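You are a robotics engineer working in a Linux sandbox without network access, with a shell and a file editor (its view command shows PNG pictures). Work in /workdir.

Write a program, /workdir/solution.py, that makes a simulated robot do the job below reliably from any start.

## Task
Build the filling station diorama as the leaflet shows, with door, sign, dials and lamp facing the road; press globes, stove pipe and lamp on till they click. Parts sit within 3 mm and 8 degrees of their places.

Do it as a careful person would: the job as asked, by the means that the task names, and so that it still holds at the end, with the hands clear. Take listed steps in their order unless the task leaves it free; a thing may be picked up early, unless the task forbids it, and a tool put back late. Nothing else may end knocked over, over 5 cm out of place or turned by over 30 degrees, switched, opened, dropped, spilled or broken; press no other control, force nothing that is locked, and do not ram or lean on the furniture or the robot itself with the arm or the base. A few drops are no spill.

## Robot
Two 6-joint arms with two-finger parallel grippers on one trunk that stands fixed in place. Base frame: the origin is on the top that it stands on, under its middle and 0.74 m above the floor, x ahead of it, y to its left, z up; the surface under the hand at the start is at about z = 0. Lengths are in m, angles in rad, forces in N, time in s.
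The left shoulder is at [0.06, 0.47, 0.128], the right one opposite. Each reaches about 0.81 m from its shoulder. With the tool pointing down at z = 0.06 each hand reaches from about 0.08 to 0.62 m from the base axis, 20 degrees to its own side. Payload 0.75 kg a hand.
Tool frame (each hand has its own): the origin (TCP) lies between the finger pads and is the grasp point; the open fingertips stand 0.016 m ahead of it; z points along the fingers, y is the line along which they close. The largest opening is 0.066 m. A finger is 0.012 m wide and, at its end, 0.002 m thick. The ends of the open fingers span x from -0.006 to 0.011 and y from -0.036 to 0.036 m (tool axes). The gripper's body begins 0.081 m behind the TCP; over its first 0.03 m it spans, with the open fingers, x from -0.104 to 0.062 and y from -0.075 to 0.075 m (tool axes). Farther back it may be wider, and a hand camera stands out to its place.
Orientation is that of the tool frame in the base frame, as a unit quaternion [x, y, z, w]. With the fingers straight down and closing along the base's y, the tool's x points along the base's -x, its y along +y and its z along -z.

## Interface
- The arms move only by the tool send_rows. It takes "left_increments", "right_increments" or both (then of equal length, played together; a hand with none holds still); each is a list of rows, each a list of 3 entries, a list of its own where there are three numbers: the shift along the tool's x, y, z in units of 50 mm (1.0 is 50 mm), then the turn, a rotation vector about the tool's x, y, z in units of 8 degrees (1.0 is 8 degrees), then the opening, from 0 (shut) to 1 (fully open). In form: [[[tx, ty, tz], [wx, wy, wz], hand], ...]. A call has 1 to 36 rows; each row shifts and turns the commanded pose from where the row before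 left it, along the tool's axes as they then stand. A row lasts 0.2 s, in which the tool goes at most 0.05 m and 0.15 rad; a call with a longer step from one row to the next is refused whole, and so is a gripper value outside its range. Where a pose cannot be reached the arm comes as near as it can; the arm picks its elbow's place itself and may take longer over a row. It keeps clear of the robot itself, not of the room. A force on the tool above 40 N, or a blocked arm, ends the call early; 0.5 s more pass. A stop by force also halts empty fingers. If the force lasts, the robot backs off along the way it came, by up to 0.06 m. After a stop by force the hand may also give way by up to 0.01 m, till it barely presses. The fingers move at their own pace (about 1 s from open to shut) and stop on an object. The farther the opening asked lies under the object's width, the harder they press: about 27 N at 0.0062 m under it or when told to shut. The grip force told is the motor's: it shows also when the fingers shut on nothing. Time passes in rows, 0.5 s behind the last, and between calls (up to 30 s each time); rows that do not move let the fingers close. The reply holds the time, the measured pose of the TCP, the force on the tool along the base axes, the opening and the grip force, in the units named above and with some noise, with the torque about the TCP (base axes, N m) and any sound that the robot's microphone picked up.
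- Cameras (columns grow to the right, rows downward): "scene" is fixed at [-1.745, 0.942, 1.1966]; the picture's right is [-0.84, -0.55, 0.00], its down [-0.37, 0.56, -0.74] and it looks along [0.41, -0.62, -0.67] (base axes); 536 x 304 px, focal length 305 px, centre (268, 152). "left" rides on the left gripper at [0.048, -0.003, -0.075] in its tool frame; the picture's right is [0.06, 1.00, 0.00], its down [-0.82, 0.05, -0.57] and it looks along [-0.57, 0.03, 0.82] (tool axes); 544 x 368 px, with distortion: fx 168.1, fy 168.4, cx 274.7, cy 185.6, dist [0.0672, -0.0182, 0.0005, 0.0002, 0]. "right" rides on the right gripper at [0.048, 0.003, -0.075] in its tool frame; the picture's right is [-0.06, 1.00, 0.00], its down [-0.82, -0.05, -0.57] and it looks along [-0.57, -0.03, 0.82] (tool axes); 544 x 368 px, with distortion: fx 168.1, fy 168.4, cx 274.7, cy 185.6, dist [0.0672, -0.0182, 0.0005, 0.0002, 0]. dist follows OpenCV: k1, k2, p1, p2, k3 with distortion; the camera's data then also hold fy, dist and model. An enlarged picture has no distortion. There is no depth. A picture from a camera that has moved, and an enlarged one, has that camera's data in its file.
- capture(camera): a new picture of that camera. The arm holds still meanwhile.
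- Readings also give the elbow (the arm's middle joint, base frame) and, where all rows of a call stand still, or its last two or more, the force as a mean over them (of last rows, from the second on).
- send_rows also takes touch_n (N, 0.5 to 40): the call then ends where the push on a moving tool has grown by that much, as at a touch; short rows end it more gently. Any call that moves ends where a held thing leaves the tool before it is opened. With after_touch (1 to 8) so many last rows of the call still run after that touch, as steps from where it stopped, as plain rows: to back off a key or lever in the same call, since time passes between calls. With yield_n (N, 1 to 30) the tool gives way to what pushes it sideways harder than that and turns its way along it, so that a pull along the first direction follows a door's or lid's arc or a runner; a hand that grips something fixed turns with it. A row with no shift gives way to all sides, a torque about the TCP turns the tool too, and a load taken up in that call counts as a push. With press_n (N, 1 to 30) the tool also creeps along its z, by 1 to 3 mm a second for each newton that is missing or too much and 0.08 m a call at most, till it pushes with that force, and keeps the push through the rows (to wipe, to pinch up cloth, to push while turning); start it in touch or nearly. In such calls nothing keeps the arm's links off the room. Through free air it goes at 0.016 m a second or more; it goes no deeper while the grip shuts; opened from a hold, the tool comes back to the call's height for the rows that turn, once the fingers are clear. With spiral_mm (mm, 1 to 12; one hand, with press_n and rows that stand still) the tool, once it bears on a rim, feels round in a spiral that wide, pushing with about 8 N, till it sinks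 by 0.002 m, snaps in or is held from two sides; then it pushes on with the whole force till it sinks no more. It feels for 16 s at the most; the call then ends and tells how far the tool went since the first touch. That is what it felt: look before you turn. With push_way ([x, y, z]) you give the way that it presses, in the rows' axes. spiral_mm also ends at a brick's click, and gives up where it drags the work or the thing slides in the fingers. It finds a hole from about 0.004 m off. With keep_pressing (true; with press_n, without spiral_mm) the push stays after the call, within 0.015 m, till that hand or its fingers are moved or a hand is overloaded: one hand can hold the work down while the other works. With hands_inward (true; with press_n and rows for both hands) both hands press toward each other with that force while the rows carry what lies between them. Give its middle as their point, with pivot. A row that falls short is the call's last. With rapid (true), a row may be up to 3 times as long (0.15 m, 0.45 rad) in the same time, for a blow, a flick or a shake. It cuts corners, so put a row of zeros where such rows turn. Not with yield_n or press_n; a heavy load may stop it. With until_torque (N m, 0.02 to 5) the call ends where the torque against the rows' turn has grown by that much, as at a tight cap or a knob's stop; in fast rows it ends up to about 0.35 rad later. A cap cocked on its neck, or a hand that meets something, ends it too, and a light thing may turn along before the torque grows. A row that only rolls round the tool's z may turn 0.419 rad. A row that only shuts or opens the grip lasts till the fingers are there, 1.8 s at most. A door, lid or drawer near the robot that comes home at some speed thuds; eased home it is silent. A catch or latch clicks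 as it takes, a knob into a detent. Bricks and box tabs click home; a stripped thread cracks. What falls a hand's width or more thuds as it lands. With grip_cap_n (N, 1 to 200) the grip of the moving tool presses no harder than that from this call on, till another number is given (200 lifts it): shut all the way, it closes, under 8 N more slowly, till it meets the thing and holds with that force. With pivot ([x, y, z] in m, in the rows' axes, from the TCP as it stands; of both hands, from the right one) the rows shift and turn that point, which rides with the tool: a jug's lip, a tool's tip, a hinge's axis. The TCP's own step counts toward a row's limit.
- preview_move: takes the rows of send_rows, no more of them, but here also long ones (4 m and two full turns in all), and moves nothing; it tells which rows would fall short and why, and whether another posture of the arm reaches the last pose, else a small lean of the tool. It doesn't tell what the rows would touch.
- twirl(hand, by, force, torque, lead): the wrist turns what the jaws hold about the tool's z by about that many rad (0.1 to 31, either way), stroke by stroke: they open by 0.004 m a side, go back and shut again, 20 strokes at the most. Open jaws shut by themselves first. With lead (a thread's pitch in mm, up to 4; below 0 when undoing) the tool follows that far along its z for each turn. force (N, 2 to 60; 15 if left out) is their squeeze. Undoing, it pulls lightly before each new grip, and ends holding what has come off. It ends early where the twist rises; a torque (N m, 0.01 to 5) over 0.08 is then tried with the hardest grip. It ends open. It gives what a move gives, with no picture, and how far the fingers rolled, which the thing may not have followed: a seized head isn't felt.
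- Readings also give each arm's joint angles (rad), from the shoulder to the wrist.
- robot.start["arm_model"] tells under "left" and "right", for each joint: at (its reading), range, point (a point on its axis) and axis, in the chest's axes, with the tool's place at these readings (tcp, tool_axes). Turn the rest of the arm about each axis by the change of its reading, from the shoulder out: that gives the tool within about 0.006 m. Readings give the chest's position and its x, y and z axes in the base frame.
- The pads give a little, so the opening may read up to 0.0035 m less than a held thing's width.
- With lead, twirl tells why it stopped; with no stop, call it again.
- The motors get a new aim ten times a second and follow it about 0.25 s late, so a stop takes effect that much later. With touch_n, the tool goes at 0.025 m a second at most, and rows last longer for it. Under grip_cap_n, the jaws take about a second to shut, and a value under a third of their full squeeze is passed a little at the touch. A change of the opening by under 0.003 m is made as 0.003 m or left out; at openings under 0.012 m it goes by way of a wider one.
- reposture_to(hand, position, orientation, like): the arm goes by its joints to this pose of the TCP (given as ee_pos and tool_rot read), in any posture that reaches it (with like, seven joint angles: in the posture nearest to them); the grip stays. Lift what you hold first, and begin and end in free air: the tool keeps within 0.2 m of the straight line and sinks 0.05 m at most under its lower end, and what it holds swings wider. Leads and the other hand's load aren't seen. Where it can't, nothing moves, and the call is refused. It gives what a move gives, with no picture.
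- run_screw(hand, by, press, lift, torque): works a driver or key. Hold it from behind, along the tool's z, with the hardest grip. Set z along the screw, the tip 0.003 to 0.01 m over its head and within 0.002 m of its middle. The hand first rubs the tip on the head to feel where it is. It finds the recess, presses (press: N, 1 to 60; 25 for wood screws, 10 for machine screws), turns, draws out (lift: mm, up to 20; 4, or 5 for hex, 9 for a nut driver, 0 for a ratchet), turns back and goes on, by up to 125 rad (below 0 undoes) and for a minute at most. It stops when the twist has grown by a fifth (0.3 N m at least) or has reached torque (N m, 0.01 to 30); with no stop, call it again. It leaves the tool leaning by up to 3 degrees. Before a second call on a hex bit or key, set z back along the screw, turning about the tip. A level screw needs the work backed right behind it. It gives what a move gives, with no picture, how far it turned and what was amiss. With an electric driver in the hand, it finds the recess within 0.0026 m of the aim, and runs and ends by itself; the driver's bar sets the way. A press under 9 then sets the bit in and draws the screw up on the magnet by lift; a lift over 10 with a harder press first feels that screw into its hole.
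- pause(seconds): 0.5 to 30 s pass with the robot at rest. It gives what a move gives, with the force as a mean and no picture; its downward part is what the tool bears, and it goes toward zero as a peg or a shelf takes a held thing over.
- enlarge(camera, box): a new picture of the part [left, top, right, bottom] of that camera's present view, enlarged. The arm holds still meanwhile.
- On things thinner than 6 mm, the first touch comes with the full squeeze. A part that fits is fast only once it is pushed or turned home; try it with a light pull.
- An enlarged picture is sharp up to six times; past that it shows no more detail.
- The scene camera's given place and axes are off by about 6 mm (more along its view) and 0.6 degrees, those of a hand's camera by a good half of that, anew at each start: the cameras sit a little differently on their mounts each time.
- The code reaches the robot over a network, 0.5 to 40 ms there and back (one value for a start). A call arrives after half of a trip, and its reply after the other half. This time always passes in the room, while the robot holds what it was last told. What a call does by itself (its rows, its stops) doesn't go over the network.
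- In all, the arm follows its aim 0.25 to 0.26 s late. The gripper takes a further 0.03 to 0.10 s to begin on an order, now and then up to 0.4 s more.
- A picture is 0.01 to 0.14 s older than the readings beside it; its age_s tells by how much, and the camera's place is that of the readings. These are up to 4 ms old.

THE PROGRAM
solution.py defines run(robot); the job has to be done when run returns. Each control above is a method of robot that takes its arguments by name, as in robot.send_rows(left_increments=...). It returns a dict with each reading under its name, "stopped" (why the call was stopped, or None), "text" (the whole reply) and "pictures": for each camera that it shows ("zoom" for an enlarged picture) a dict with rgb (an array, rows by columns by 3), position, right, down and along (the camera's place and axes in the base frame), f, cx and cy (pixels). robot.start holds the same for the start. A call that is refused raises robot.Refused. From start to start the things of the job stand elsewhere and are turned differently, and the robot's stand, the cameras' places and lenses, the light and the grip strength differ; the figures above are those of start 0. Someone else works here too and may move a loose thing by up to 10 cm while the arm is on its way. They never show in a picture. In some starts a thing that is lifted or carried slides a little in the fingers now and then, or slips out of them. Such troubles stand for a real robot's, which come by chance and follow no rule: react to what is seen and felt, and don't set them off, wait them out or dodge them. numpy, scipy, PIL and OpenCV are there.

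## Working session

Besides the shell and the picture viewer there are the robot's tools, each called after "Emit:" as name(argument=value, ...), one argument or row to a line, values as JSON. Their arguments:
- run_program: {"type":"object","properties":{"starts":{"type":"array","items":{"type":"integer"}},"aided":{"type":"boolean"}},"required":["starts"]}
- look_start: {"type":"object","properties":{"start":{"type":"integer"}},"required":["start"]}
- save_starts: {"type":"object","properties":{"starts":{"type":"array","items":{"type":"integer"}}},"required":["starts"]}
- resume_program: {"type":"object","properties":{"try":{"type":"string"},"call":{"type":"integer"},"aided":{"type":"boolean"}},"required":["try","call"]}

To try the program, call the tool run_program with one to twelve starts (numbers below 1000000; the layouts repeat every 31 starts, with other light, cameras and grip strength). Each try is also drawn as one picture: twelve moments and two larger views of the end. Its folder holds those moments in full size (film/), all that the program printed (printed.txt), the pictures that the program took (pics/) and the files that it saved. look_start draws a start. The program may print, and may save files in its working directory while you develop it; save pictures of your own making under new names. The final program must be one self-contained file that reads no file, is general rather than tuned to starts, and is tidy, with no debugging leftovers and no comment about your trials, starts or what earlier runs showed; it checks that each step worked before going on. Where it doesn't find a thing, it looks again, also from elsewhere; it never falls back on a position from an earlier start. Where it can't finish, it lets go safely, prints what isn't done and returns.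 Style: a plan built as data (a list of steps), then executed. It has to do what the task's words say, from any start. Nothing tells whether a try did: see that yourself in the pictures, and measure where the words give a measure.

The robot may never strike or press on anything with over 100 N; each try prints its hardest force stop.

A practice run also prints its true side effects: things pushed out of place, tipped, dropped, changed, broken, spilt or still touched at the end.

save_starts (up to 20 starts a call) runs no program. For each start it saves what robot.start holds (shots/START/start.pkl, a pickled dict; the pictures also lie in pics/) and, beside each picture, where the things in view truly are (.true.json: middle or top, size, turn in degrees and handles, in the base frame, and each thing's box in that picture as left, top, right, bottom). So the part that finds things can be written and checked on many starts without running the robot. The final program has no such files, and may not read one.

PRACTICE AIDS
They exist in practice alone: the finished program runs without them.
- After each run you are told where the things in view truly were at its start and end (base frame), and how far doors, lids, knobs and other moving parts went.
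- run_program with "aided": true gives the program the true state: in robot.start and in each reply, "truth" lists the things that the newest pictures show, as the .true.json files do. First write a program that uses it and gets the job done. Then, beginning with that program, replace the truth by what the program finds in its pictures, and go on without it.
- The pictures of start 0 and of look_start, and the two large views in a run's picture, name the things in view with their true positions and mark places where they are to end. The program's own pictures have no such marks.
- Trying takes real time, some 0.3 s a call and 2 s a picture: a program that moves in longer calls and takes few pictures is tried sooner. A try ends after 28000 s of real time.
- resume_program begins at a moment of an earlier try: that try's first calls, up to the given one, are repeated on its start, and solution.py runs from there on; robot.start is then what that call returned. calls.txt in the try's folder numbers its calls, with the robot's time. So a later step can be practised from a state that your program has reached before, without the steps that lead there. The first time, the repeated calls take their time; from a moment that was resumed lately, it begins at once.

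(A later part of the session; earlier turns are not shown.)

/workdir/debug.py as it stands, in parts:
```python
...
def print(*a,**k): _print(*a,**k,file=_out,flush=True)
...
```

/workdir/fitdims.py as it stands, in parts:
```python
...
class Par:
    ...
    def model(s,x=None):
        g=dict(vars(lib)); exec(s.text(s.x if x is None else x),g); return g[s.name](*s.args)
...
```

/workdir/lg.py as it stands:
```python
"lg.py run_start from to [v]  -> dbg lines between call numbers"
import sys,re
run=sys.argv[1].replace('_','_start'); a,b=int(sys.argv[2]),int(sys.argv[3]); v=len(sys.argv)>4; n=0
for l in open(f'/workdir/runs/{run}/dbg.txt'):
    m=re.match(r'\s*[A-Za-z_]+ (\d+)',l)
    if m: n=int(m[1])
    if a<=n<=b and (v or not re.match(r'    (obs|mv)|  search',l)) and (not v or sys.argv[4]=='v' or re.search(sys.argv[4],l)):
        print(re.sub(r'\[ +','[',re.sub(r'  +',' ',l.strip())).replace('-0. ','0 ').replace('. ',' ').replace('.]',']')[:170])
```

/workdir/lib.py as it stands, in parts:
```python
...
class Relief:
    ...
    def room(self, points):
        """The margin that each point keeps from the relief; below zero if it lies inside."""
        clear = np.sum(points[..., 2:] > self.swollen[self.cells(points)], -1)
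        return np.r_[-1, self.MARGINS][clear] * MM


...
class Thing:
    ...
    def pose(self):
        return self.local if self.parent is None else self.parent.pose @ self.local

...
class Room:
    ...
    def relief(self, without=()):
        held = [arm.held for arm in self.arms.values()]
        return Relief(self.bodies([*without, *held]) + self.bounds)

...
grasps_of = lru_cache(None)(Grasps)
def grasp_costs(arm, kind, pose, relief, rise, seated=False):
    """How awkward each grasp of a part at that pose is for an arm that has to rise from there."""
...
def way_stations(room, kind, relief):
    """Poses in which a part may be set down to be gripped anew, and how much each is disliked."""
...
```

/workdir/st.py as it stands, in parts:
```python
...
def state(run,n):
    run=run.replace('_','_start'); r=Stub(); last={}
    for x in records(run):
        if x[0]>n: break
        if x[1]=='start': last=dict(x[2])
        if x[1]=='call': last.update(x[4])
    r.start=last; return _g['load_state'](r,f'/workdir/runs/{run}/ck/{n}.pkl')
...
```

```bash
cd /workdir && cat src/50_arm.py src/55_room.py
```

```text
# ---------------------------------------------------------------- moving an arm

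class Setback(Exception):
    """A step didn't go as planned; it may be tried again."""


def line(start, end, shares):
    """Poses along the straight way from one pose to another."""
    step = gap(end, start, start[:3, 3])
    shares = np.asarray(shares)[:, None]
    return frame(Rotation.from_rotvec(shares * step[3:]).as_matrix() @ start[:3, :3], start[:3, 3] + shares * step[:3])


def eased(count):
    """Shares of a way for so many rows, with a soft start and end."""
    return 0.5 - 0.5 * np.cos(np.arange(1, count + 1) * np.pi / count)


class Arm:
    """One arm. Its joints truly stand at their readings plus an offset, some play, and a sag under load.

    `pose` is the tool's true pose as far as it is known. `lead` is how far the command lies ahead
    of the readings: friction holds each joint still till that exceeds its dead band."""
    OFFSET, PLAY, SAG = 2.2 * DEG, 0.12 * DEG, 0.02

    def __init__(self, room, hand):
        self.room, self.hand, self.belief = room, hand, room.belief
        self.errors, self.mount = np.zeros((3, 6)), np.eye(4)
        joint_cov = np.diag(np.repeat([self.OFFSET, self.PLAY, self.SAG], 6) ** 2)
        self.block = self.belief.enrol(self, block_diag(joint_cov, spread(2 * MM, 0.15)))
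        self.lead, self.held, self.parked = np.zeros(6), None, False
        self.q = joints(hand, self.read_pose(room.robot.start))
        self.read(room.robot.start)
        self.asked = self.opening
        self.lens = room.robot.start["pictures"][hand]
        mounted = inv(self.read_pose(room.robot.start)) @ View(self.lens).pose
        self.camera = Thing(self.belief, None, self, self.pose @ mounted, spread(3.5 * MM, 0.35))
        self.jaws = Thing(self.belief, None, self, self.pose)

    def read_pose(self, reply):
        return frame(Rotation.from_quat(reply[self.hand + "_tool_rot"]).as_matrix(), reply[self.hand + "_ee_pos"])

    def read(self, reply):
        q = joints(self.hand, self.read_pose(reply))
        kept = np.exp(-np.abs(q - self.q).sum() / 1.5)
        play = slice(self.block.start + 6, self.block.start + 12)
        self.belief.cov[play] *= kept
        self.belief.cov[:, play] *= kept
        self.belief.cov[play, play] += (1 - kept ** 2) * self.PLAY ** 2 * np.eye(6)
        self.errors[1] *= kept
        self.q, self.opening = q, reply[self.hand + "_finger_gap"]
        self.force = np.array(reply[self.hand + "_wrist_force"])
        self.lever = forward(self.hand, q)[1][2]
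        self.correct(np.zeros(24))

    def correct(self, step):
        self.errors += step[:18].reshape(3, 6)
        self.mount = nudge(step[18:], SHOULDER[self.hand]) @ self.mount
        pose, self.jac = forward(self.hand, self.q + self.errors[0] + self.errors[1] + self.errors[2] * self.lever)
        self.pose = self.mount @ pose

    def loosen(self, angle):
        offsets = slice(self.block.start, self.block.start + 6)
        self.belief.cov[offsets, offsets] += angle ** 2 * np.eye(6)

    def loosen_mount(self):
        """Lets the arm's stand take up what the board's place, once settled on, is off by."""
        mount = slice(self.block.start + 18, self.block.stop)
        self.belief.cov[mount, mount] += spread([0.015, 0.015, 0], 0)

    def motion(self):
        jac = np.zeros((6, len(self.belief.cov)))
        by_joint = carry(-self.pose[:3, 3]) @ self.jac
        jac[:, self.block] = np.c_[by_joint, by_joint, by_joint * self.lever, carry(-SHOULDER[self.hand])]
        return jac

    def aim(self, poses):
        """The readings at which the tool truly stands at a pose, or at each of a stack."""
        q = joints(self.hand, inv(self.mount) @ poses)
        return q - self.errors[0] - self.errors[1] - self.errors[2] * forward(self.hand, q)[1][..., 2, :]

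    def reaches(self, poses):
        return slack(self.hand, joints(self.hand, inv(self.mount) @ poses) - self.errors[0])

    def above(self, pose, height):
        """The readings with the tool higher up; it leans away from the shoulder as far as it takes to get there."""
        across = unit(np.cross(pose[:3, 3] - SHOULDER[self.hand], Z))
        q = self.aim(np.array([nudge(np.r_[height * Z, lean * DEG * across], pose[:3, 3]) @ pose for lean in range(0, 41, 8)]))
        q = q[np.argmax(np.minimum(slack(self.hand, q), 0))]
        return np.clip(q, least_angles(q), HIGHEST)

    def place_at(self, q):
        """The tool's true pose at given readings."""
        return self.mount @ forward(self.hand, q + self.errors[0] + self.errors[2] * forward(self.hand, q)[1][..., 2, :])[0]

    def send(self, commands):
        """Plays rows that take the commanded joints through the given angles. Returns the last reply."""
        poses = forward(self.hand, np.vstack([self.q + self.lead, commands]))[0]
        rows, self.parked = [], False
        for step in inv(poses[:-1]) @ poses[1:]:
            shifts, turns = step[:3, 3] / 0.05, rotvec(step) / (8 * DEG)
            pieces = int(max(norm(shifts), norm(turns)) / 0.98) + 1
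            rows += [[(spin(-turns * 8 * DEG * k / pieces) @ shifts / pieces).tolist(), (turns / pieces).tolist(),
                      float(np.clip(self.asked / WIDEST, 0, 1))] for k in range(pieces)]
        for first in range(0, len(rows), 36):
            reply = self.room.call("send_rows", **{self.hand + "_increments": rows[first:first + 36]})
            if reply["stopped"]:
                break
        self.lead = np.zeros(6) if reply["stopped"] else commands[-1] - self.q
        return reply

    def follow(self, path):
        """Takes the readings through the given angles, with each command a dead band ahead."""
        sag, half = dead_band(np.vstack([self.q, path]))
        strain, commands = np.clip((self.lead - sag[0]) / half[0], -1, 1), []
        for k, move in enumerate(np.diff(np.vstack([self.q, path]), axis=0), 1):
            strain = np.clip(strain + 8 * move / half[k], -1, 1)
            commands.append(path[k - 1] + sag[k] + strain * half[k])
        reply = self.send(np.array(commands))
        if reply["stopped"]:
            raise Setback(f"the {self.hand} arm was stopped: {reply['stopped']}")
        return strain

    def go(self, path):
        """Follows a path through free air. What the dead bands can't account for is taken as a steady pull."""
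        strain = self.follow(path)
        sag, half = dead_band(self.q)
        self.lead = np.clip(self.lead, sag + np.where(strain >= 1, 0.5, -1) * half, sag + np.where(strain <= -1, -0.5, 1) * half)

    def straight(self, pose, pace):
        """The readings along the straight way to a pose, at no more than `pace` metres a row."""
        step = gap(pose, self.pose, self.pose[:3, 3])
        return self.aim(line(self.pose, pose, eased(int(1.6 * max(norm(step[:3]) / pace, norm(step[3:]) / 0.1)) + 1)))

    def glide(self, pose, pace=0.02):
        if self.reaches(pose) < -0.12:
            raise Setback(f"the {self.hand} arm cannot reach there")
        self.go(self.straight(pose, pace))

    def miss(self, pose, point):
        """The step that is left to a pose, about a point."""
        return gap(pose, self.pose, point)

    def close_in(self, pose, within, point=None, tries=6):
        """Corrects the tool's pose till a point that rides on it lies within a distance of its aim."""
        local = np.zeros(3) if point is None else apply(inv(self.pose), point)
        for _ in range(tries):
            left = self.miss(pose, apply(self.pose, local))
            if norm(left[:3]) < within and norm(left[3:]) < 0.5 * DEG + 5 * within:
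                break
            self.glide(pose)

    def swing(self, stops):
        """Moves joint by joint through a list of postures."""
        path = []
        for start, end in zip([self.q] + stops, stops):
            shares = np.linspace(0, 1, 21)[:, None]
            poses = forward(self.hand, start + shares * (end - start))[0]
            steps = inv(poses[:-1]) @ poses[1:]
            longest = max(np.linalg.norm(steps[:, :3, 3], axis=1).max() / 0.042, np.linalg.norm(rotvec(steps), axis=1).max() / 0.125)
            path.extend(start + eased(int(32 * longest) + 1)[:, None] * (end - start))
        self.go(np.array(path))

    def grip(self, opening):
        self.asked = opening
        self.send(np.tile(self.q + self.lead, (2, 1)))

    def bear(self, force, point, posture):
        """Leans on what the tool touches at a point in that posture, with a force beyond the joints' friction."""
        strain = self.jac.T @ np.r_[force, np.cross(point - self.pose[:3, 3], force)] / STIFFNESS
        sag, half = dead_band(posture)
        return self.send(np.linspace(self.q + self.lead, posture + sag + strain + half * np.tanh(strain / half), 4)[1:])


# ---------------------------------------------------------------- the room: looking and finding a way

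DOWN = np.diag([-1.0, 1, -1])
PICTURE_NOISE = spread(0.12 * MM, 0.08)
SIZE_DOUBT = 0.2 * MM
CLEAR_SHAPE = 0.68
CRUISING_HEIGHT = 0.1


def leaning(azimuth, tilt, roll):
    """Tool orientations whose fingers lean by `tilt` toward `azimuth`, rolled about the fingers."""
    angles = np.stack(np.broadcast_arrays(azimuth, -np.asarray(tilt)), -1).reshape(-1, 2)
    rolls = np.broadcast_arrays(azimuth, tilt, roll)[2].reshape(-1, 1)
    return Rotation.from_euler("ZY", angles).as_matrix() @ DOWN @ Rotation.from_euler("z", rolls).as_matrix()


def facing(point, spot):
    """The pose of a tool at a spot whose camera has a point in the middle of its view."""
    way = point - spot
    return frame(leaning(np.arctan2(way[1], way[0]), np.arctan2(norm(way[:2]), -way[2]) - 33 * DEG, 0)[0], spot)


def by_size(view, thing):
    """The noise that a thing's doubtful size brings into its distance from the camera."""
    step = np.r_[(thing.middle - view.eye) * SIZE_DOUBT / thing.model.radius, 0, 0, 0]
    return np.outer(step, step)


def corners(model, pose, margin):
    return apply(pose, np.array(list(product(*zip(model.low - margin, model.high + margin)))))


class Room:
    """The robot and all that is known to stand round it."""

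    def __init__(self, robot):
        self.robot, self.belief, self.arms = robot, Belief(), {}
        self.arms = {hand: Arm(self, hand) for hand in HANDS}
        self.table = Body(table_model(), np.eye(4))
        self.board = Thing(self.belief, board_model())
        self.base = Thing(self.belief, base_model())
        self.parts, self.bounds, self.clicks = [], [], 0

    def call(self, control, **arguments):
        try:
            reply = getattr(self.robot, control)(**arguments)
        except self.robot.Refused as refusal:
            raise Setback(f"{control} was refused: {refusal}") from refusal
        for arm in self.arms.values():
            if arm.hand + "_ee_pos" in reply:
                arm.read(reply)
        self.clicks += any(sound in str(reply.get("heard")) for sound in ("snap", "click"))
        return reply

    def other(self, arm):
        return self.arms[HANDS[arm.hand == HANDS[0]]]

    def bodies(self, without=()):
        """All that shows in a picture, but for the hands."""
        things = [self.table, self.board, self.base] + [p for p in self.parts if p.found] + [p.rack for p in self.parts if p.rack]
        return [Body(t.model, t.pose) for t in things if t not in without]

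    def relief(self, without=()):
        held = [arm.held for arm in self.arms.values()]
        return Relief(self.bodies([*without, *held]) + self.bounds)

    # ------------------------------------------------------------ pictures

    def view(self, arm, picture):
        view = View(picture)
        view.arm = arm
        self.aim_view(view)
        view.balance(self.bodies())
        return view

    def aim_view(self, view):
        arm, other = view.arm, self.other(view.arm)
        view.pose, view.hand = arm.camera.pose, fingers(arm.pose, arm.opening) + gripper(other.pose, other.opening)

    def snap(self, arm, points=None):
        """A picture from a hand's camera: the whole view, or an enlargement that holds the given points."""
        if points is None:
            return self.view(arm, self.call("capture", camera=arm.hand)["pictures"][arm.hand])
        lens = arm.lens
        local = apply(inv(arm.camera.pose), points)
        size = np.array(lens["rgb"].shape[1::-1])
        pixels = local[:, :2] / np.maximum(local[:, 2:], 0.02) * lens["f"] + [lens["cx"], lens["cy"]]
        low, high = np.clip(pixels.min(0), 0, size), np.clip(pixels.max(0), 0, size)
        span = size * np.clip(((high - low) / size).max(), 1 / 6, 1)
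        corner = np.clip((low + high - span) / 2, 0, size - span)
        return self.enlarge(arm, [int(round(n)) for n in (*corner, *(corner + span))])

    def enlarge(self, arm, part):
        return self.view(arm, self.call("enlarge", camera=arm.hand, box=part)["pictures"]["zoom"])

    def focus(self, view, thing):
        """The point about which a thing is measured in a view."""
        return view.eye + 0.15 * view.pose[:3, 2] if thing in (self.board, self.base) else thing.middle

    def doubt(self, view, thing):
        return self.belief.relative(thing, view.arm.camera, self.focus(view, thing))[1]

    def match(self, view, thing, riders, cov, start=np.zeros(6)):
        """Fits a thing, with what rides on it, to a view, beginning a step away from its believed pose."""
        about, things = self.focus(view, thing), (thing, *riders)
        moved = nudge(start, about)
        found = fit([view], [Body(t.model, moved @ t.pose) for t in things], self.bodies(things), apply(moved, about), cov)
        return replace(found, move=found.move @ moved)

    def observe(self, view, thing, riders=(), least=0.15, noise=PICTURE_NOISE):
        """Learns from how a thing shows in a view. The result has no support if it doesn't show well enough."""
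        def measure(cov):
            found = self.match(view, thing, riders, 1.5 * cov)
            if found.count < 12 or found.shape < (0.45 if found.support >= least else CLEAR_SHAPE):
                found.support = 0.0
            return found

        found = self.belief.learn(thing, view.arm.camera, self.focus(view, thing), measure, noise + by_size(view, thing))
        self.aim_view(view)
        return found

    def regain(self, view, thing, jolt):
        """Observes a thing that may have been jolted out of its believed pose, by some times `jolt`."""
        axes = block_diag(*[thing.parent.pose[:3, :3]] * 2)
        known = 1.5 * (self.doubt(view, thing) + PICTURE_NOISE)
        near = self.match(view, thing, (), known)
        if near.shape < 0.8 and near.count >= 12:
            scale = np.repeat([1, thing.model.radius], 3)
            ways, sizes, _ = np.linalg.svd(jolt * np.outer(scale, scale))
            steps = [times * ways[:, k] * np.sqrt(sizes[k]) / scale for k in range(3) for times in (-3, -1.5, 1.5, 3)]
            tries = [self.match(view, thing, (), known + axes @ jolt @ axes.T, axes @ step) for step in [np.zeros(6)] + steps]
            far = max(tries, key=lambda f: (f.shape + f.support / 2) * min(1, f.count / (0.8 * near.count)))
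            if far.shape > max(near.shape + 0.15, CLEAR_SHAPE) and far.support > near.support and far.count > 0.7 * near.count:
                thing.put(thing.parent, far.move @ thing.pose, jolt / 9 + axes.T @ known @ axes)
        return self.observe(view, thing)

    def calibrate(self, view):
        """Learns from the fingers in a view how the camera sits on the hand."""
        arm, hand = view.arm, view.hand[:2]
        view.hand = []
        found = self.belief.learn(arm.jaws, arm.camera, view.eye, lambda cov: fit([view], hand, [], view.eye, cov), PICTURE_NOISE)
        self.aim_view(view)
        return found

    def orient(self, view):
        """Learns from base and board in a view where the camera is, and whether the base has been pushed."""
        built = [p for p in self.parts if p.placed]
        if self.doubt(view, self.base)[:3, :3].trace() > (4 * MM) ** 2:
            self.observe(view, self.board, [self.base, *built], 0.3, spread(1.5 * MM, 0.5))
        found = self.observe(view, self.base, built, 0.36)
        if not found.support and found.count >= 12:
            if found.count > 80 and self.match(view, self.base, built, spread(12 * MM, 1.5)).support > 0.42:
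                view.arm.loosen(0.6 * DEG)
                self.base.loosen(spread([8 * MM, 8 * MM, 0], [0, 0, 1.5]))
            found = self.observe(view, self.base, built, 0.22)
        view.oriented = found.support > 0
        self.observe(view, self.board, least=0.3)

    def look(self, arm, points=None):
        view = self.snap(arm, points)
        self.orient(view)
        return view

    # ------------------------------------------------------------ ways through free air

    def bulk(self, arm):
        """Points on a hand and its load, in the tool's frame, and the room that each needs."""
        points, needs = hull(max(arm.opening, arm.asked)), HULL_NEEDS
        if arm.held:
            load = apply(arm.held.local, np.concatenate([skin(arm.held.model)[0], arm.held.model.points[::4]]))
            points, needs = np.concatenate([points, load]), np.r_[needs, np.zeros(len(load))]
        return points, needs

    def elbowroom(self, arm, postures, relief):
        """For each posture the room that an arm has beyond its needs: beside the relief, the mast and the other arm."""
        (points, needs), other = self.bulk(arm), self.other(arm)
        points = apply(arm.place_at(postures), points)
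        by_hand = clearance([Body(HALO, other.pose)], points.reshape(-1, 3)).reshape(len(postures), -1)
        limbs = forearm(arm.hand, postures)[:, :, None] - forearm(other.hand, other.q)
        return np.min([(np.minimum(relief.room(points), by_hand) - needs / 2).min(1), off_mast(arm.hand, postures),
                       np.linalg.norm(limbs, axis=3).min((1, 2)) - 0.11], 0)

    def vantage(self, arm, poses, thing, doubt):
        """Of the poses that a hand reaches with room to spare, the one whose view would best settle a doubt."""
        poses, other, body = np.array(poses), self.other(arm), Body(thing.model, thing.pose)
        ease = np.minimum(np.minimum(self.elbowroom(arm, arm.aim(poses), self.relief()) / 0.011, arm.reaches(poses) / 0.02), 1)
        view, levers = View(arm.lens), np.array([carry(p - thing.middle)[:3] for p in corners(thing.model, thing.pose, 0)])
        view.f, view.centre, view.size = 3 * view.f, 3 * view.centre, 3 * view.size
        known = np.linalg.inv(doubt + PICTURE_NOISE)

        def doubt_left(pose):
            view.pose, view.hand = pose @ arm.camera.local, fingers(pose, arm.asked) + gripper(other.pose, other.opening)
            line = outline(view, body, self.bodies([thing]), 9.0)
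            _, jac, floor = leverage(view, body, line, thing.middle)
            seen = np.linalg.inv((jac.T * line.weights / (16 * floor ** 2)) @ jac + known / 100)
            left = np.linalg.inv(known + np.linalg.inv(seen + PICTURE_NOISE + by_size(view, thing)))
            return np.sum(levers @ left * levers)

        return min(poses[ease == ease.max()], key=doubt_left)

    def route(self, arm, goal):
        """Postures that lead to a goal posture, rising and swerving to the arm's own side as far as it takes."""
        relief, ends, best = self.relief(), (arm.pose, arm.place_at(goal)), (-np.inf, None)
        far, side = norm((ends[0] - ends[1])[:2, 3]) > 0.1, np.sign(SHOULDER[arm.hand][1])
        least = [far * (CRUISING_HEIGHT - apply(pose, self.bulk(arm)[0])[:, 2].min()) for pose in ends]
        for detour in sorted(product(product((0, 0.12), (0, 0.04, 0.08, 0.13, 0.19)), repeat=2), key=np.sum):
            stops = [arm.above(shift(y=side * aside) @ pose, max(up, low))
                     for (aside, up), low, pose in zip(detour, least, ends) if max(aside, up, low) > 0.01] + [goal]
            path = np.concatenate([np.linspace(a, b, int(np.abs(b - a).max() / 0.02) + 2) for a, b in zip([arm.q] + stops, stops)])
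            room = self.elbowroom(arm, path, relief)
            to_start, to_end = (np.linalg.norm(arm.place_at(path)[:, :3, 3] - p[:3, 3], axis=1) for p in ends)
            wanted = np.minimum(np.minimum(room[0] + 0.2 * to_start, room[-1] + 0.2 * to_end) - 4 * MM, 10 * MM)
            spare = (room - wanted).min()
            if spare > best[0] and not np.any((room < 0) & (wanted > 4 * MM)):
                best = spare, stops
            if spare >= 0:
                break
        if best[1] is None:
            raise Setback(f"the {arm.hand} arm finds no clear way")
        return best[1]

    def travel(self, arm, pose):
        """Takes a hand to a pose through free air, after the other one has made way."""
        try:
            self.park(self.other(arm))
        except Setback:
            self.park(arm)
            self.park(self.other(arm))
        arm.swing(self.route(arm, arm.aim(pose)))

    def park(self, arm):
        """Takes a hand to its own side, from where its camera watches the base."""
        if not arm.parked:
            spot = np.array([0.27, np.sign(SHOULDER[arm.hand][1]) * 0.42, 0.2])
            arm.swing(self.route(arm, arm.aim(facing(self.base.middle, spot))))
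            if not arm.held and arm.asked < WIDEST:
                arm.grip(WIDEST)
            arm.parked = True

    def stand_by(self, arm, thing, doubt):
        """Brings a free hand to where it best sees what the other one holds."""
        side = np.sign(SHOULDER[arm.hand][1])
        poses = [facing(thing.middle, thing.middle + [out * np.cos(angle), side * out * np.sin(angle), up])
                 for angle, out, up in product(np.array([75, 105, 130, 150, 170]) * DEG, (0.13, 0.17, 0.23), (0.05, 0.1, 0.15))]
        pose = self.vantage(arm, [arm.pose] + poses, thing, doubt)
        if norm(pose - arm.pose) > 0:
            with suppress(Setback):
                arm.swing(self.route(arm, arm.aim(pose)))
```

```bash
cd /workdir && cat src/60_survey.py; python lg.py 020_33 0 80 | head -50
```

```text
# ---------------------------------------------------------------- finding the base and the parts

TABLE_AREA = np.array([[0.08, -0.58], [0.62, 0.55]])
CLEAR_FIND = 0.44
LOOSE_DOUBT = spread(2 * MM, 5.0)


def station_kind():
    """The board with the base on it, for telling roughly where both are."""
    top = 9 + 16
    return Kind(Model([box(390, 150, (0, 9), "mat"), box(140, (-80, 100), (9, top), "paving"),
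                       decal("+z", top, (138, (-79, -60)), "road"), decal("+z", top, ((-113, -17), (21, 82)), "floor"),
                       decal("+z", top, ((-1, 138), (38, 99)), "grass")]), [UPRIGHT], 1)


def find_station(room, views):
    """Finds board and base in the first views; from then on the arms are measured against the board."""
    points, normals, paints, _ = skin(station_kind().model, 900)
    points, paints = points[normals[:, 2] > 0.9], paints[normals[:, 2] > 0.9]
    kinds, which, counts = np.unique(paints, return_inverse=True, return_counts=True)
    weights = (counts ** -0.5)[which]
    clues = [Clues(view, [room.table]) for view in views]
    maps = [cv2.blur(np.stack([likeness(c.tones, k) - 0.25 for k in kinds], -1), (3, 3)) for c in clues]
    rng = np.random.default_rng(0)
    places = rng.uniform([0.2, -0.3, -np.pi], [0.55, 0.3, np.pi], (6000, 3))
    for jitter in (1.0, 0.6, 0.3, 0.15, 0.07, 0.0):
        poses = frame(Rotation.from_euler("z", places[:, 2:]).as_matrix(), np.c_[places[:, :2], 0 * places[:, 0]])
        values = 0
        for c, evidence in zip(clues, maps):
            v, u, seen = c.look_up(apply(poses, points))
            values = values + (evidence[v, u, which] * seen) @ weights
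        keep = np.argsort(-values)[:20]
        places = np.repeat(places[keep], 40, 0) + rng.normal(size=(800, 3)) * jitter * [0.025, 0.025, 0.15]
    pose = poses[keep[0]] @ shift(z=9 * MM)
    room.board.put(None, pose, spread([0.02, 0.02, 0], [0, 0, 4]))
    room.base.put(room.board, pose @ shift(y=0.01), spread([3 * MM, 3 * MM, 0.1 * MM], [0.05, 0.05, 1]))
    for view in views:
        room.observe(view, room.board, [room.base], noise=spread(1.5 * MM, 0.5))


def set_out(room):
    """Finds board and base in the first pictures, and returns those."""
    views = [room.view(arm, arm.lens) for arm in room.arms.values()]
    for view in views:
        room.calibrate(view)
    find_station(room, views)
    for view in views:
        view.balance(room.bodies())
        room.orient(view)
    room.board.put(None, room.board.pose, np.zeros((6, 6)))
    for arm in room.arms.values():
        arm.loosen_mount()
    room.bounds = [Body(keep_out_model(), room.board.pose), Body(trunk_model(), np.eye(4))]
    return views


def overlook(room, arm, pose):
    """The whole view from a pose, and enlargements of the ground before the fingers."""
    room.travel(arm, pose)
    room.look(arm)
    views = []
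    for half in ([0, 0, 290, 196], [254, 0, 544, 196]):
        views.append(room.enlarge(arm, half))
        room.orient(views[-1])
    return views


def scan(room, inward):
    """Views of the whole table: each hand's camera sees its half, strip by strip."""
    views, middle = [], room.board.middle
    for arm in room.arms.values():
        y = middle[1] + np.sign(SHOULDER[arm.hand][1]) * (0.27 - inward)
        for x, tilt in ((middle[0] + 0.06, 6), (middle[0] + 0.11, 16), (middle[0] - 0.02, 0), (0.19, 0)):
            views += overlook(room, arm, frame(leaning(0, tilt * DEG, 0)[0], [x, y, 0.19]))
        room.park(arm)
        views.append(room.look(arm))
    return views


def lay(room, part, pose, doubt=(1.5 * MM, 3.0)):
    """Notes that a part lies loose at a pose."""
    shifts, turns = doubt
    part.put(room.board, pose, spread([shifts, shifts, 0.6 * MM], [1.0, 1.0, turns]) * (4 if part.kind.ball else 1))
    part.found, part.placed = True, False
    part.rack = Body(part.kind.rack, pose) if part.kind.racked else None


def setting(room, part):
    """What to look for of a loose part, the bodies round it, and the ground that it may lie on."""
    kind = part.kind.in_rack if part.kind.racked else part.kind
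    return kind, room.bodies([part, part.rack]) + room.bounds, Relief([room.board, room.base])


def twins(room, part):
    return [p for p in room.parts if p.step.kind == part.kind.twin and not p.placed]


def area_round(point, reach):
    return point[:2] + np.array([[-reach], [reach]])


def seek(room, part, views, area):
    """Looks for a part in some views, within an area. Places where it was sought in vain count less."""
    part.found, part.rack, part.odds = False, None, 0.0
    kind, known, ground = setting(room, part)
    clues = [Clues(view, known) for view in views]
    finds = search(kind, clues, known, ground, area, 3 + 5 * kind.ball + len(part.refuted))
    merits = [f.merit - 0.25 * sum(norm(apply(f.pose, part.centre) - place) < 0.015 for place in part.refuted) for f in finds]
    part.merit = max(merits, default=0.0)
    if part.merit > 0.3:
        lay(room, part, finds[np.argmax(merits)].pose)
        for c in best_clues(part.model, part.pose, clues, 5 * bool(part.kind.printed)):
            part.weigh(by_sides(part.kind, examine(kind, part.pose, c, known, ground).pose, c.view, known))


def take_stock(room, views=()):
    """Scans the table, from other places if need be, till every loose part has shown clearly."""
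    for inward in (0.0, 0.1, -0.07):
        unsure = [p for p in room.parts if not p.placed and not (p.found and p.merit > CLEAR_FIND)]
        unsure += [twin for p in unsure for twin in twins(room, p) if twin not in unsure]
        if unsure:
            views = [*views, *scan(room, inward)]
        for part in unsure:
            part.found, part.rack = False, None
        for part in sorted(unsure, key=lambda p: list(KINDS).index(p.step.kind)):
            seek(room, part, views, TABLE_AREA)


def look_for(room, part):
    """Looks for a part round the place where it last was, then all over the table."""
    if part.parent:
        place = part.middle
        arm = min(room.arms.values(), key=lambda a: norm(SHOULDER[a.hand] - place))
        way = place - SHOULDER[arm.hand]
        views, arm.asked = [], WIDEST
        for swerve in (-0.5, 0.5):
            rot = leaning(np.arctan2(way[1], way[0]) + swerve, 10 * DEG, 0)[0]
            poses = [frame(rot, np.r_[place[:2], height] + 0.02 * rot[:, 0]) for height in (0.15, 0.19, 0.24)]
            views += overlook(room, arm, room.vantage(arm, poses, part, LOOSE_DOUBT))
        seek(room, part, views, area_round(place, 0.14))
    if part.merit <= CLEAR_FIND or not part.found:
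        take_stock(room)
    return part.found
weigh shop front 0.11 -> 0.11
weigh shop front 0.17 -> 0.29
seek 37 t39 shop front 0.45 [302 223 47]
seek 37 t39 back wall 1.01 [437 313 47]
seek 37 t39 left side wall 0.71 [295 344 47]
seek 37 t39 right side wall 0.67 [367 341 47]
seek 37 t39 roof 1.04 [394 -256 19]
weigh red pump 0.88 -> 0.88
seek 37 t39 red pump 0.61 [196 -61 39]
weigh yellow pump 0.55 -> 0.55
seek 37 t39 yellow pump 0.87 [170 -101 39]
seek 37 t39 oil drum 0.90 [206 -326 25]
seek 37 t39 counter 0.58 [191 412 10]
seek 37 t39 pump island 1.16 [273 -247 18]
seek 37 t39 lamp 0.86 [325 -393 13]
weigh sign -0.50 -> 0.50 REVERSED
weigh sign 0.52 -> 1.02
seek 37 t39 sign 0.74 [432 203 24]
seek 37 t39 fence 0.47 [204 216 29]
seek 37 t39 stove pipe 0.92 [272 -367 17]
seek 37 t39 red pump's globe 1.16 [178 -195 18]
seek 37 t39 yellow pump's globe 0.84 [294 169 18]
STEP 37 t39 cpu 49 counter
Setback: the counter cannot be gripped and carried as it seems to lie.
seek 45 t75 counter 0.73 [191 412 9]
Setback: the counter cannot be gripped and carried as it seems to lie.
seek 53 t98 counter 0.71 [191 412 9]
Setback: the counter cannot be gripped and carried as it seems to lie.
seek 61 t123 counter 0.72 [191 412 9]
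Setback: the counter cannot be gripped and carried as it seems to lie.
seek 69 t147 counter 0.73 [191 412 9]
Setback: the counter cannot be gripped and carried as it seems to lie.
seek 77 t170 counter 0.72 [191 412 9]
Setback: the counter cannot be gripped and carried as it seems to lie.
```

```bash
cd /workdir && cat st.py; cat rv2.py; ls runs/020_start33 runs/020_start33/ck; python st.py 020_33:37:counter 2>&1 | tail -30; python rv2.py 2 0.9 1 020_33:40,44
```

```text
"offline: room=state('015_0',call)"
from rp import *
import lib
_src=open('/workdir/debug.py').read(); _g=dict(vars(lib),_pickle=pickle)
exec(_src[_src.index('def _things'):],_g)
class Stub:
    class Refused(Exception): pass
def state(run,n):
    run=run.replace('_','_start'); r=Stub(); last={}
    for x in records(run):
        if x[0]>n: break
        if x[1]=='start': last=dict(x[2])
        if x[1]=='call': last.update(x[4])
    r.start=last; return _g['load_state'](r,f'/workdir/runs/{run}/ck/{n}.pkl')
def why(room,p,pose,seated=False,rise=.03):
    g=grasps_of(p.kind); rel=room.relief([p])
    for arm in room.arms.values():
        T=(pose@g.poses); ok=(np.arccos(np.clip(-T[...,2,2],-1,1))<73*DEG)&(abs(T[...,2,1])<.4); num,_=np.nonzero(ok); T=T[ok]
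        r0=arm.reaches(T); rm=(rel.room(apply(T,hull(g.openings[num])))-HULL_NEEDS).min(1); c=grasp_costs(arm,p.kind,pose,rel,rise,seated)
        print(' ',arm.hand,'attitude',len(T),'reach',(r0>0).sum(),'max %.2f'%r0.max(),'room',(rm>=0).sum(),'both',((r0>0)&(rm>=0)).sum(),'final',np.isfinite(c).sum())
if __name__=='__main__':
  for a in sys.argv[1:]:
    run,n,name=a.split(':'); room=state(run,int(n)); p=next(p for p in room.parts if name in p.name)
    print(a,(p.middle*1e3).round(),'axis',p.pose[:3,2].round(2),'board',(room.board.middle*1e3).round()); why(room,p,p.pose); why(room,p,p.seat,True,p.step.depth*MM+.015)
"rv2.py cols scale draw(0/1) run:calls run:calls ...   -> v/a.png"
from rv import *
ims=[];lab=[]
def model_of(name):
    if name=='board': return board_model()
    if name=='base': return base_model()
    return next((KINDS[s.kind].model for s in PLAN if s.name==name),None)
for a in sys.argv[4:]:
    run,calls=a.split(':'); run=run.replace('_','_start') if 'start' not in run else run
    for v in views(run,set(eval('['+calls+']'))).values():
        B=[Body(model_of(k),p) for k,p in v.things.items() if model_of(k)] if sys.argv[3]=='1' else []
        ims.append(draw(v,B,[TABLE],float(sys.argv[2]),6)); lab.append(f'{run[-8:]} {v.n} {v.side}')
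sheet(ims,lab,'v/a.png',int(sys.argv[1]),1)
runs/020_start33:
calls.txt
ck
dbg.txt
film
film.png
log.pkl
pics
printed.txt
solution.py

runs/020_start33/ck:
119.pkl
150.pkl
184.pkl
228.pkl
262.pkl
298.pkl
332.pkl
363.pkl
37.pkl
396.pkl
432.pkl
466.pkl
501.pkl
568.pkl
603.pkl
86.pkl
020_33:37:counter [191. 412.  10.] axis [-0.06  1.    0.04] board [312.  -2.  10.]
  left attitude 1164 reach 314 max 0.43 room 34 both 22 final 22
  right attitude 1164 reach 0 max -0.25 room 34 both 0 final 0
  left attitude 1800 reach 1300 max 0.70 room 82 both 82 final 78
  right attitude 1800 reach 776 max 0.52 room 82 both 12 final 6
```

View /workdir/v/a.png

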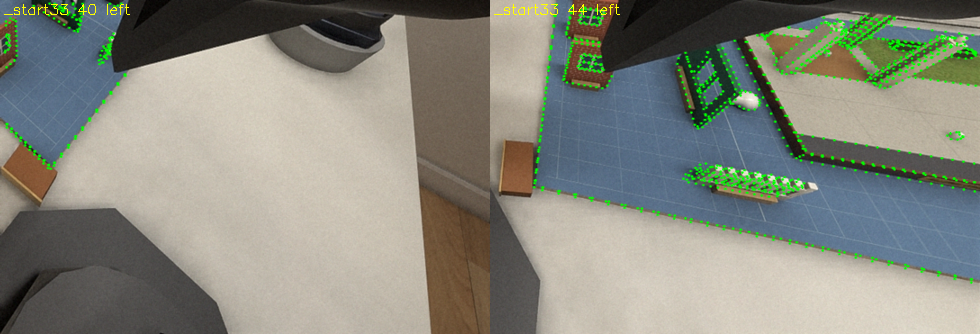

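```bash
cd /workdir && cat > t53.py <<'E'
from st import *
run,n,name=sys.argv[1].split(':'); room=state(run,int(n)); p=next(p for p in room.parts if name in p.name)
g=grasps_of(p.kind); rel=room.relief([p]); arms=list(room.arms.values())
first=np.array([grasp_costs(a,p.kind,p.pose,rel,p.rise) for a in arms])
for h,num,w in zip(*np.nonzero(np.isfinite(first))):
    T=p.pose@g.poses[num,w]
    print(h,num,w,'cost %.1f'%first[h,num,w],'tilt %.0f az %.0f'%(np.degrees(np.arccos(-T[2,2])),np.degrees(np.arctan2(T[1,2],T[0,2]))),'y',g.poses[num,0][:3,1].round(1),'z',g.poses[num,0][:3,2].round(1),'w%.0f'%(g.widths[num]*1e3))
st,dis=way_stations(room,p.kind,rel); print(len(st),np.unique((np.array(st)@np.r_[p.model.middle,1])[:,:2].round(2),axis=0))
there=np.array([[grasp_costs(a,p.kind,s,rel,.03) for a in arms] for s in st]).min(-1)
tot=first.min(-1)+there
print(np.isfinite(tot).any((1,2)).astype(int).reshape(len(p.kind.rests),-1))
print(np.isfinite(there).sum((1,2)).reshape(len(p.kind.rests),-1))
print(p.pose.round(2))
E
timeout 300 python -u t53.py 020_33:37:counter; cat src/40_kin.py | sed -n 1,120p
```

```text
0 1193 0 cost 7.9 tilt 50 az 94 y [1. 0. 0.] z [ 0.  -0.7  0.7] w44
0 1331 1 cost 7.9 tilt 50 az 94 y [-1.  0.  0.] z [0.  0.7 0.7] w44
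0 1499 1 cost 5.9 tilt 26 az 94 y [1. 0. 0.] z [0.  0.9 0.4] w44
0 1502 1 cost 7.3 tilt 32 az 94 y [1. 0. 0.] z [0.  0.9 0.5] w44
0 1552 0 cost 5.7 tilt 50 az 94 y [1. 0. 0.] z [ 0.  -0.7  0.7] w44
0 1553 0 cost 5.3 tilt 50 az 94 y [1. 0. 0.] z [ 0.  -0.7  0.7] w44
0 1555 0 cost 5.3 tilt 44 az 94 y [1. 0. 0.] z [ 0.  -0.7  0.7] w44
0 1556 0 cost 4.9 tilt 44 az 94 y [1. 0. 0.] z [ 0.  -0.7  0.7] w44
0 1558 0 cost 5.2 tilt 38 az 94 y [1. 0. 0.] z [ 0.  -0.8  0.6] w44
0 1559 0 cost 5.4 tilt 38 az 94 y [1. 0. 0.] z [ 0.  -0.8  0.6] w44
0 1561 0 cost 5.3 tilt 32 az 94 y [1. 0. 0.] z [ 0.  -0.9  0.5] w44
0 1562 0 cost 5.5 tilt 32 az 94 y [1. 0. 0.] z [ 0.  -0.9  0.5] w44
0 1681 1 cost 5.3 tilt 32 az 94 y [-1.  0.  0.] z [0.  0.9 0.5] w44
0 1682 1 cost 5.5 tilt 32 az 94 y [-1.  0.  0.] z [0.  0.9 0.5] w44
0 1684 1 cost 5.2 tilt 38 az 94 y [-1.  0.  0.] z [0.  0.8 0.6] w44
0 1685 1 cost 5.4 tilt 38 az 94 y [-1.  0.  0.] z [0.  0.8 0.6] w44
0 1687 1 cost 5.3 tilt 44 az 94 y [-1.  0.  0.] z [0.  0.7 0.7] w44
0 1688 1 cost 4.9 tilt 44 az 94 y [-1.  0.  0.] z [0.  0.7 0.7] w44
0 1690 1 cost 5.7 tilt 50 az 94 y [-1.  0.  0.] z [0.  0.7 0.7] w44
0 1691 1 cost 5.3 tilt 50 az 94 y [-1.  0.  0.] z [0.  0.7 0.7] w44
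0 1742 0 cost 7.3 tilt 32 az 94 y [-1.  0.  0.] z [ 0.  -0.9  0.5] w44
0 1745 0 cost 5.9 tilt 26 az 94 y [-1.  0.  0.] z [ 0.  -0.9  0.4] w44
96 [[ 0.24 -0.46]
 [ 0.24  0.31]]
[[0 0 0 0 0 0 0 0 0 0 0 0 0 0 0 0 0 0 0 0 0 0 0 0]
 [0 0 0 0 0 0 0 0 0 0 0 0 0 0 0 0 1 0 1 0 0 0 0 0]
 [0 0 0 0 0 0 0 0 0 0 0 0 0 0 0 0 0 0 0 0 0 0 0 0]
 [0 0 0 0 0 0 0 0 0 0 0 0 0 0 0 0 0 0 0 0 0 0 0 0]]
[[409 412 521 400 423 534 409 412 521 400 423 534 168 239 236 180 268 200 168 239 236 180 268 200]
 [244 154 218 148 218 236 268 162 226 168 218 226  50  52  34 116 198  72  50  54  52 126 174  78]
 [290 376 447 425 284 385 290 369 426 448 292 398 265 355 261 200 213 134 270 376 232 206 187 126]
 [263 310 371 291 273 362 263 310 371 291 273 362 120 195 149  95 121 120 120 195 149  95 121 120]]
[[-1.    0.01 -0.06  0.19]
 [-0.06 -0.04  1.    0.4 ]
 [ 0.    1.    0.04  0.01]
 [ 0.    0.    0.    1.  ]]

# ---------------------------------------------------------------- the arms' build
# Six angles: waist, shoulder, elbow, forearm roll, wrist pitch, wrist roll.

SHOULDER = {"left": np.array([0.06, 0.47, 0.128]), "right": np.array([0.06, -0.47, 0.128])}
JOINT_AXES = np.array([Z, Y, Y, Z, Y, Z])
LINKS = np.array([[0, 0, 0], [0.05955, 0, 0.3], [0, 0, 0.3], [0, 0, 0], [0, 0, 0], [0, 0, 0.2]])
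LOWEST = np.array([-2.6, -0.6, 0.45, -2.9, 0.3, -2.95])
HIGHEST = np.array([2.6, 1.17, 2.62, 2.9, 2.12, 2.95])
STIFFNESS = np.array([70, 255, 250, 55, 105, 11])
WIDEST, FINGER_TIP, FINGER_MIDDLE, FINGER_LEAN = 0.066, 0.016, 0.0039, 0.11
FINGER_BASE = ((-28, 28), (6, 34), (-76, -45))
HOUSING_BOXES = [((-30, 32), (-78, 78), (-108, -76)), ((25, 62), (-19, 19), (-90, -68)),
                 ((-104, -28), (-24, 24), (-135, -92)), ((-30, 30), (-30, 30), (-230, -135))]
FINGER, HOUSING = finger_model(), Model([box(*bounds, "other") for bounds in HOUSING_BOXES])
HALO = Model([box(*np.add(bounds, (-25, 25)), "other") for bounds in HOUSING_BOXES + [((-25, 25), (-35, 35), (-76, 0))]])
MIRROR = np.diag([1.0, -1, 1, 1])


def forward(hand, q):
    """The tool's pose for one set of angles or a stack of them, and its step for a turn of each joint."""
    rot, pos, points, axes = np.eye(3), SHOULDER[hand] + 0 * q[..., :3], [], []
    for k, (axis, link) in enumerate(zip(JOINT_AXES, LINKS)):
        rot = rot @ Rotation.from_rotvec(q[..., k, None] * axis).as_matrix()
        points.append(pos)
        axes.append(rot @ axis)
        pos = pos + rot @ link
    jac = np.stack([np.concatenate([np.cross(a, pos - p), a], -1) for a, p in zip(axes, points)], -1)
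    return frame(rot, pos), jac


def joints(hand, poses):
    """Joint angles for one pose or a stack of them; out of reach, the elbow angle is too small."""
    rot = poses[..., :3, :3]
    x, y, z = np.moveaxis(poses[..., :3, 3] - LINKS[5, 2] * rot[..., 2] - SHOULDER[hand], -1, 0)
    waist, out = np.arctan2(y, x), np.hypot(x, y)
    upper, lower, crook = norm(LINKS[1]), LINKS[2, 2], np.arctan2(LINKS[1, 0], LINKS[1, 2])
    bend = np.arccos(np.clip((out ** 2 + z ** 2 - upper ** 2 - lower ** 2) / (2 * upper * lower), -1, 1))
    shoulder = np.arctan2(out, z) - np.arctan2(lower * np.sin(bend), upper + lower * np.cos(bend)) - crook
    cw, sw, cp, sp = np.cos(waist), np.sin(waist), np.cos(shoulder + bend + crook), np.sin(shoulder + bend + crook)
    forearm = np.stack([np.stack([cw * cp, sw * cp, -sp], -1), np.stack([-sw, cw, 0 * sp], -1),
                        np.stack([cw * sp, sw * sp, cp], -1)], -2)
    m = forearm @ rot
    return np.stack([waist, shoulder, bend + crook, np.arctan2(m[..., 1, 2], m[..., 0, 2]),
                     np.arccos(np.clip(m[..., 2, 2], -1, 1)), np.arctan2(m[..., 2, 1], -m[..., 2, 0])], -1)


def dead_band(q):
    """The middle and half the width of the range in which a command may lead a joint that stands still."""
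    lever = forward(HANDS[0], q)[1][..., 2, :]
    upper = LINKS[1, 2] * np.sin(q[..., 1]) + LINKS[1, 0] * np.cos(q[..., 1])
    fore = LINKS[2, 2] * np.sin(q[..., 1] + q[..., 2])
    hand = -lever[..., 1] - upper - fore
    sag, half = 0.04 * lever, np.array([1.9, 3.7, 6.5, 2.6, 2.7, 1.8]) / 1000 + 0 * q
    sag[..., 1], sag[..., 2] = -0.0535 * (upper + 0.6 * fore + 0.15 * hand), -0.042 * (0.6 * fore + 0.3 * hand)
    half[..., 1] += 0.53 * np.abs(sag[..., 1])
    return sag, half


def least_angles(q):
    """The lower ends of the joints' ranges. Turned aside, the upper arm may lean back less: a wall may be near."""
    return LOWEST + np.clip(0.38 * (np.abs(q[..., :1]) - 0.7), 0, 0.21) * np.eye(6)[1]


def forearm(hand, q):
    """Points along the forearm, from the elbow to the wrist."""
    waist, lift, bend = (q[..., k, None] for k in range(3))
    length = np.linspace(0, LINKS[2, 2], 9)
    out = LINKS[1, 2] * np.sin(lift) + LINKS[1, 0] * np.cos(lift) + length * np.sin(lift + bend)
    up = LINKS[1, 2] * np.cos(lift) - LINKS[1, 0] * np.sin(lift) + length * np.cos(lift + bend)
    return SHOULDER[hand] + np.stack([out * np.cos(waist), out * np.sin(waist), up], -1)


def off_mast(hand, q):
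    """The room that the forearm has beside the mast."""
    return np.linalg.norm(forearm(hand, q)[..., :2], axis=-1).min(-1) - 0.07


def slack(hand, q):
    """How far the joints are from the ends of their comfortable range; below zero outside it."""
    return np.minimum(np.minimum(q - least_angles(q), HIGHEST - q).min(-1), 6 * off_mast(hand, q) - 0.1)


def fingers(tool, opening):
    return [Body(FINGER, tool @ side @ shift(y=opening / 2)) for side in (np.eye(4), MIRROR)]


def gripper(tool, opening):
    return fingers(tool, opening) + [Body(HOUSING, tool)]


def shell(x, y, z, spacing=21):
    """Points on the faces of a box (mm)."""
    spans = [np.linspace(a, b, int(np.ceil((b - a) / spacing)) + 1) for a, b in (x, y, z)]
    return np.array([p for p in product(*spans) if p[0] in x or p[1] in y or p[2] in z]) * MM


def finger_span(back):
    """Where a finger begins and ends along the tool's x, at a distance behind its tip."""
    return -1.6 * MM - 0.39 * back, 9.4 * MM + 0.19 * back


def shut_hull():
    """Points on the shut gripper: where each lies, the room it needs, and how it moves as the fingers open."""
    rows = [(*point, 7 * MM, 0) for bounds in HOUSING_BOXES for point in shell(*bounds)]
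    rows += [(x, side * y, z, 4 * MM, side / 2) for x, y, z in shell(*FINGER_BASE, 16) for side in (-1, 1)]
    for back, side in product(np.array([0, 3, 6, 10, 14, 19, 25, 32, 40, 50, 60]) * MM, (-1, 1)):
        inner, outer = FINGER_LEAN * back, min(2 * MM + 0.47 * back, 9 * MM + 0.3 * back)
        rows += [(x, side * y, FINGER_TIP - back, 0.08 * max(back - 10 * MM, 0), side / 2)
                 for x in np.linspace(*finger_span(back), 4) for y in (inner, outer)]
    rows = np.array(rows)
    return rows[:, :3], rows[:, 3], rows[:, 4:] * Y


HULL, HULL_NEEDS, HULL_OPENS = shut_hull()


def hull(opening):
    """Points on the gripper, for one opening or for each of a list."""
    return HULL + np.asarray(opening)[..., None, None] * HULL_OPENS
```

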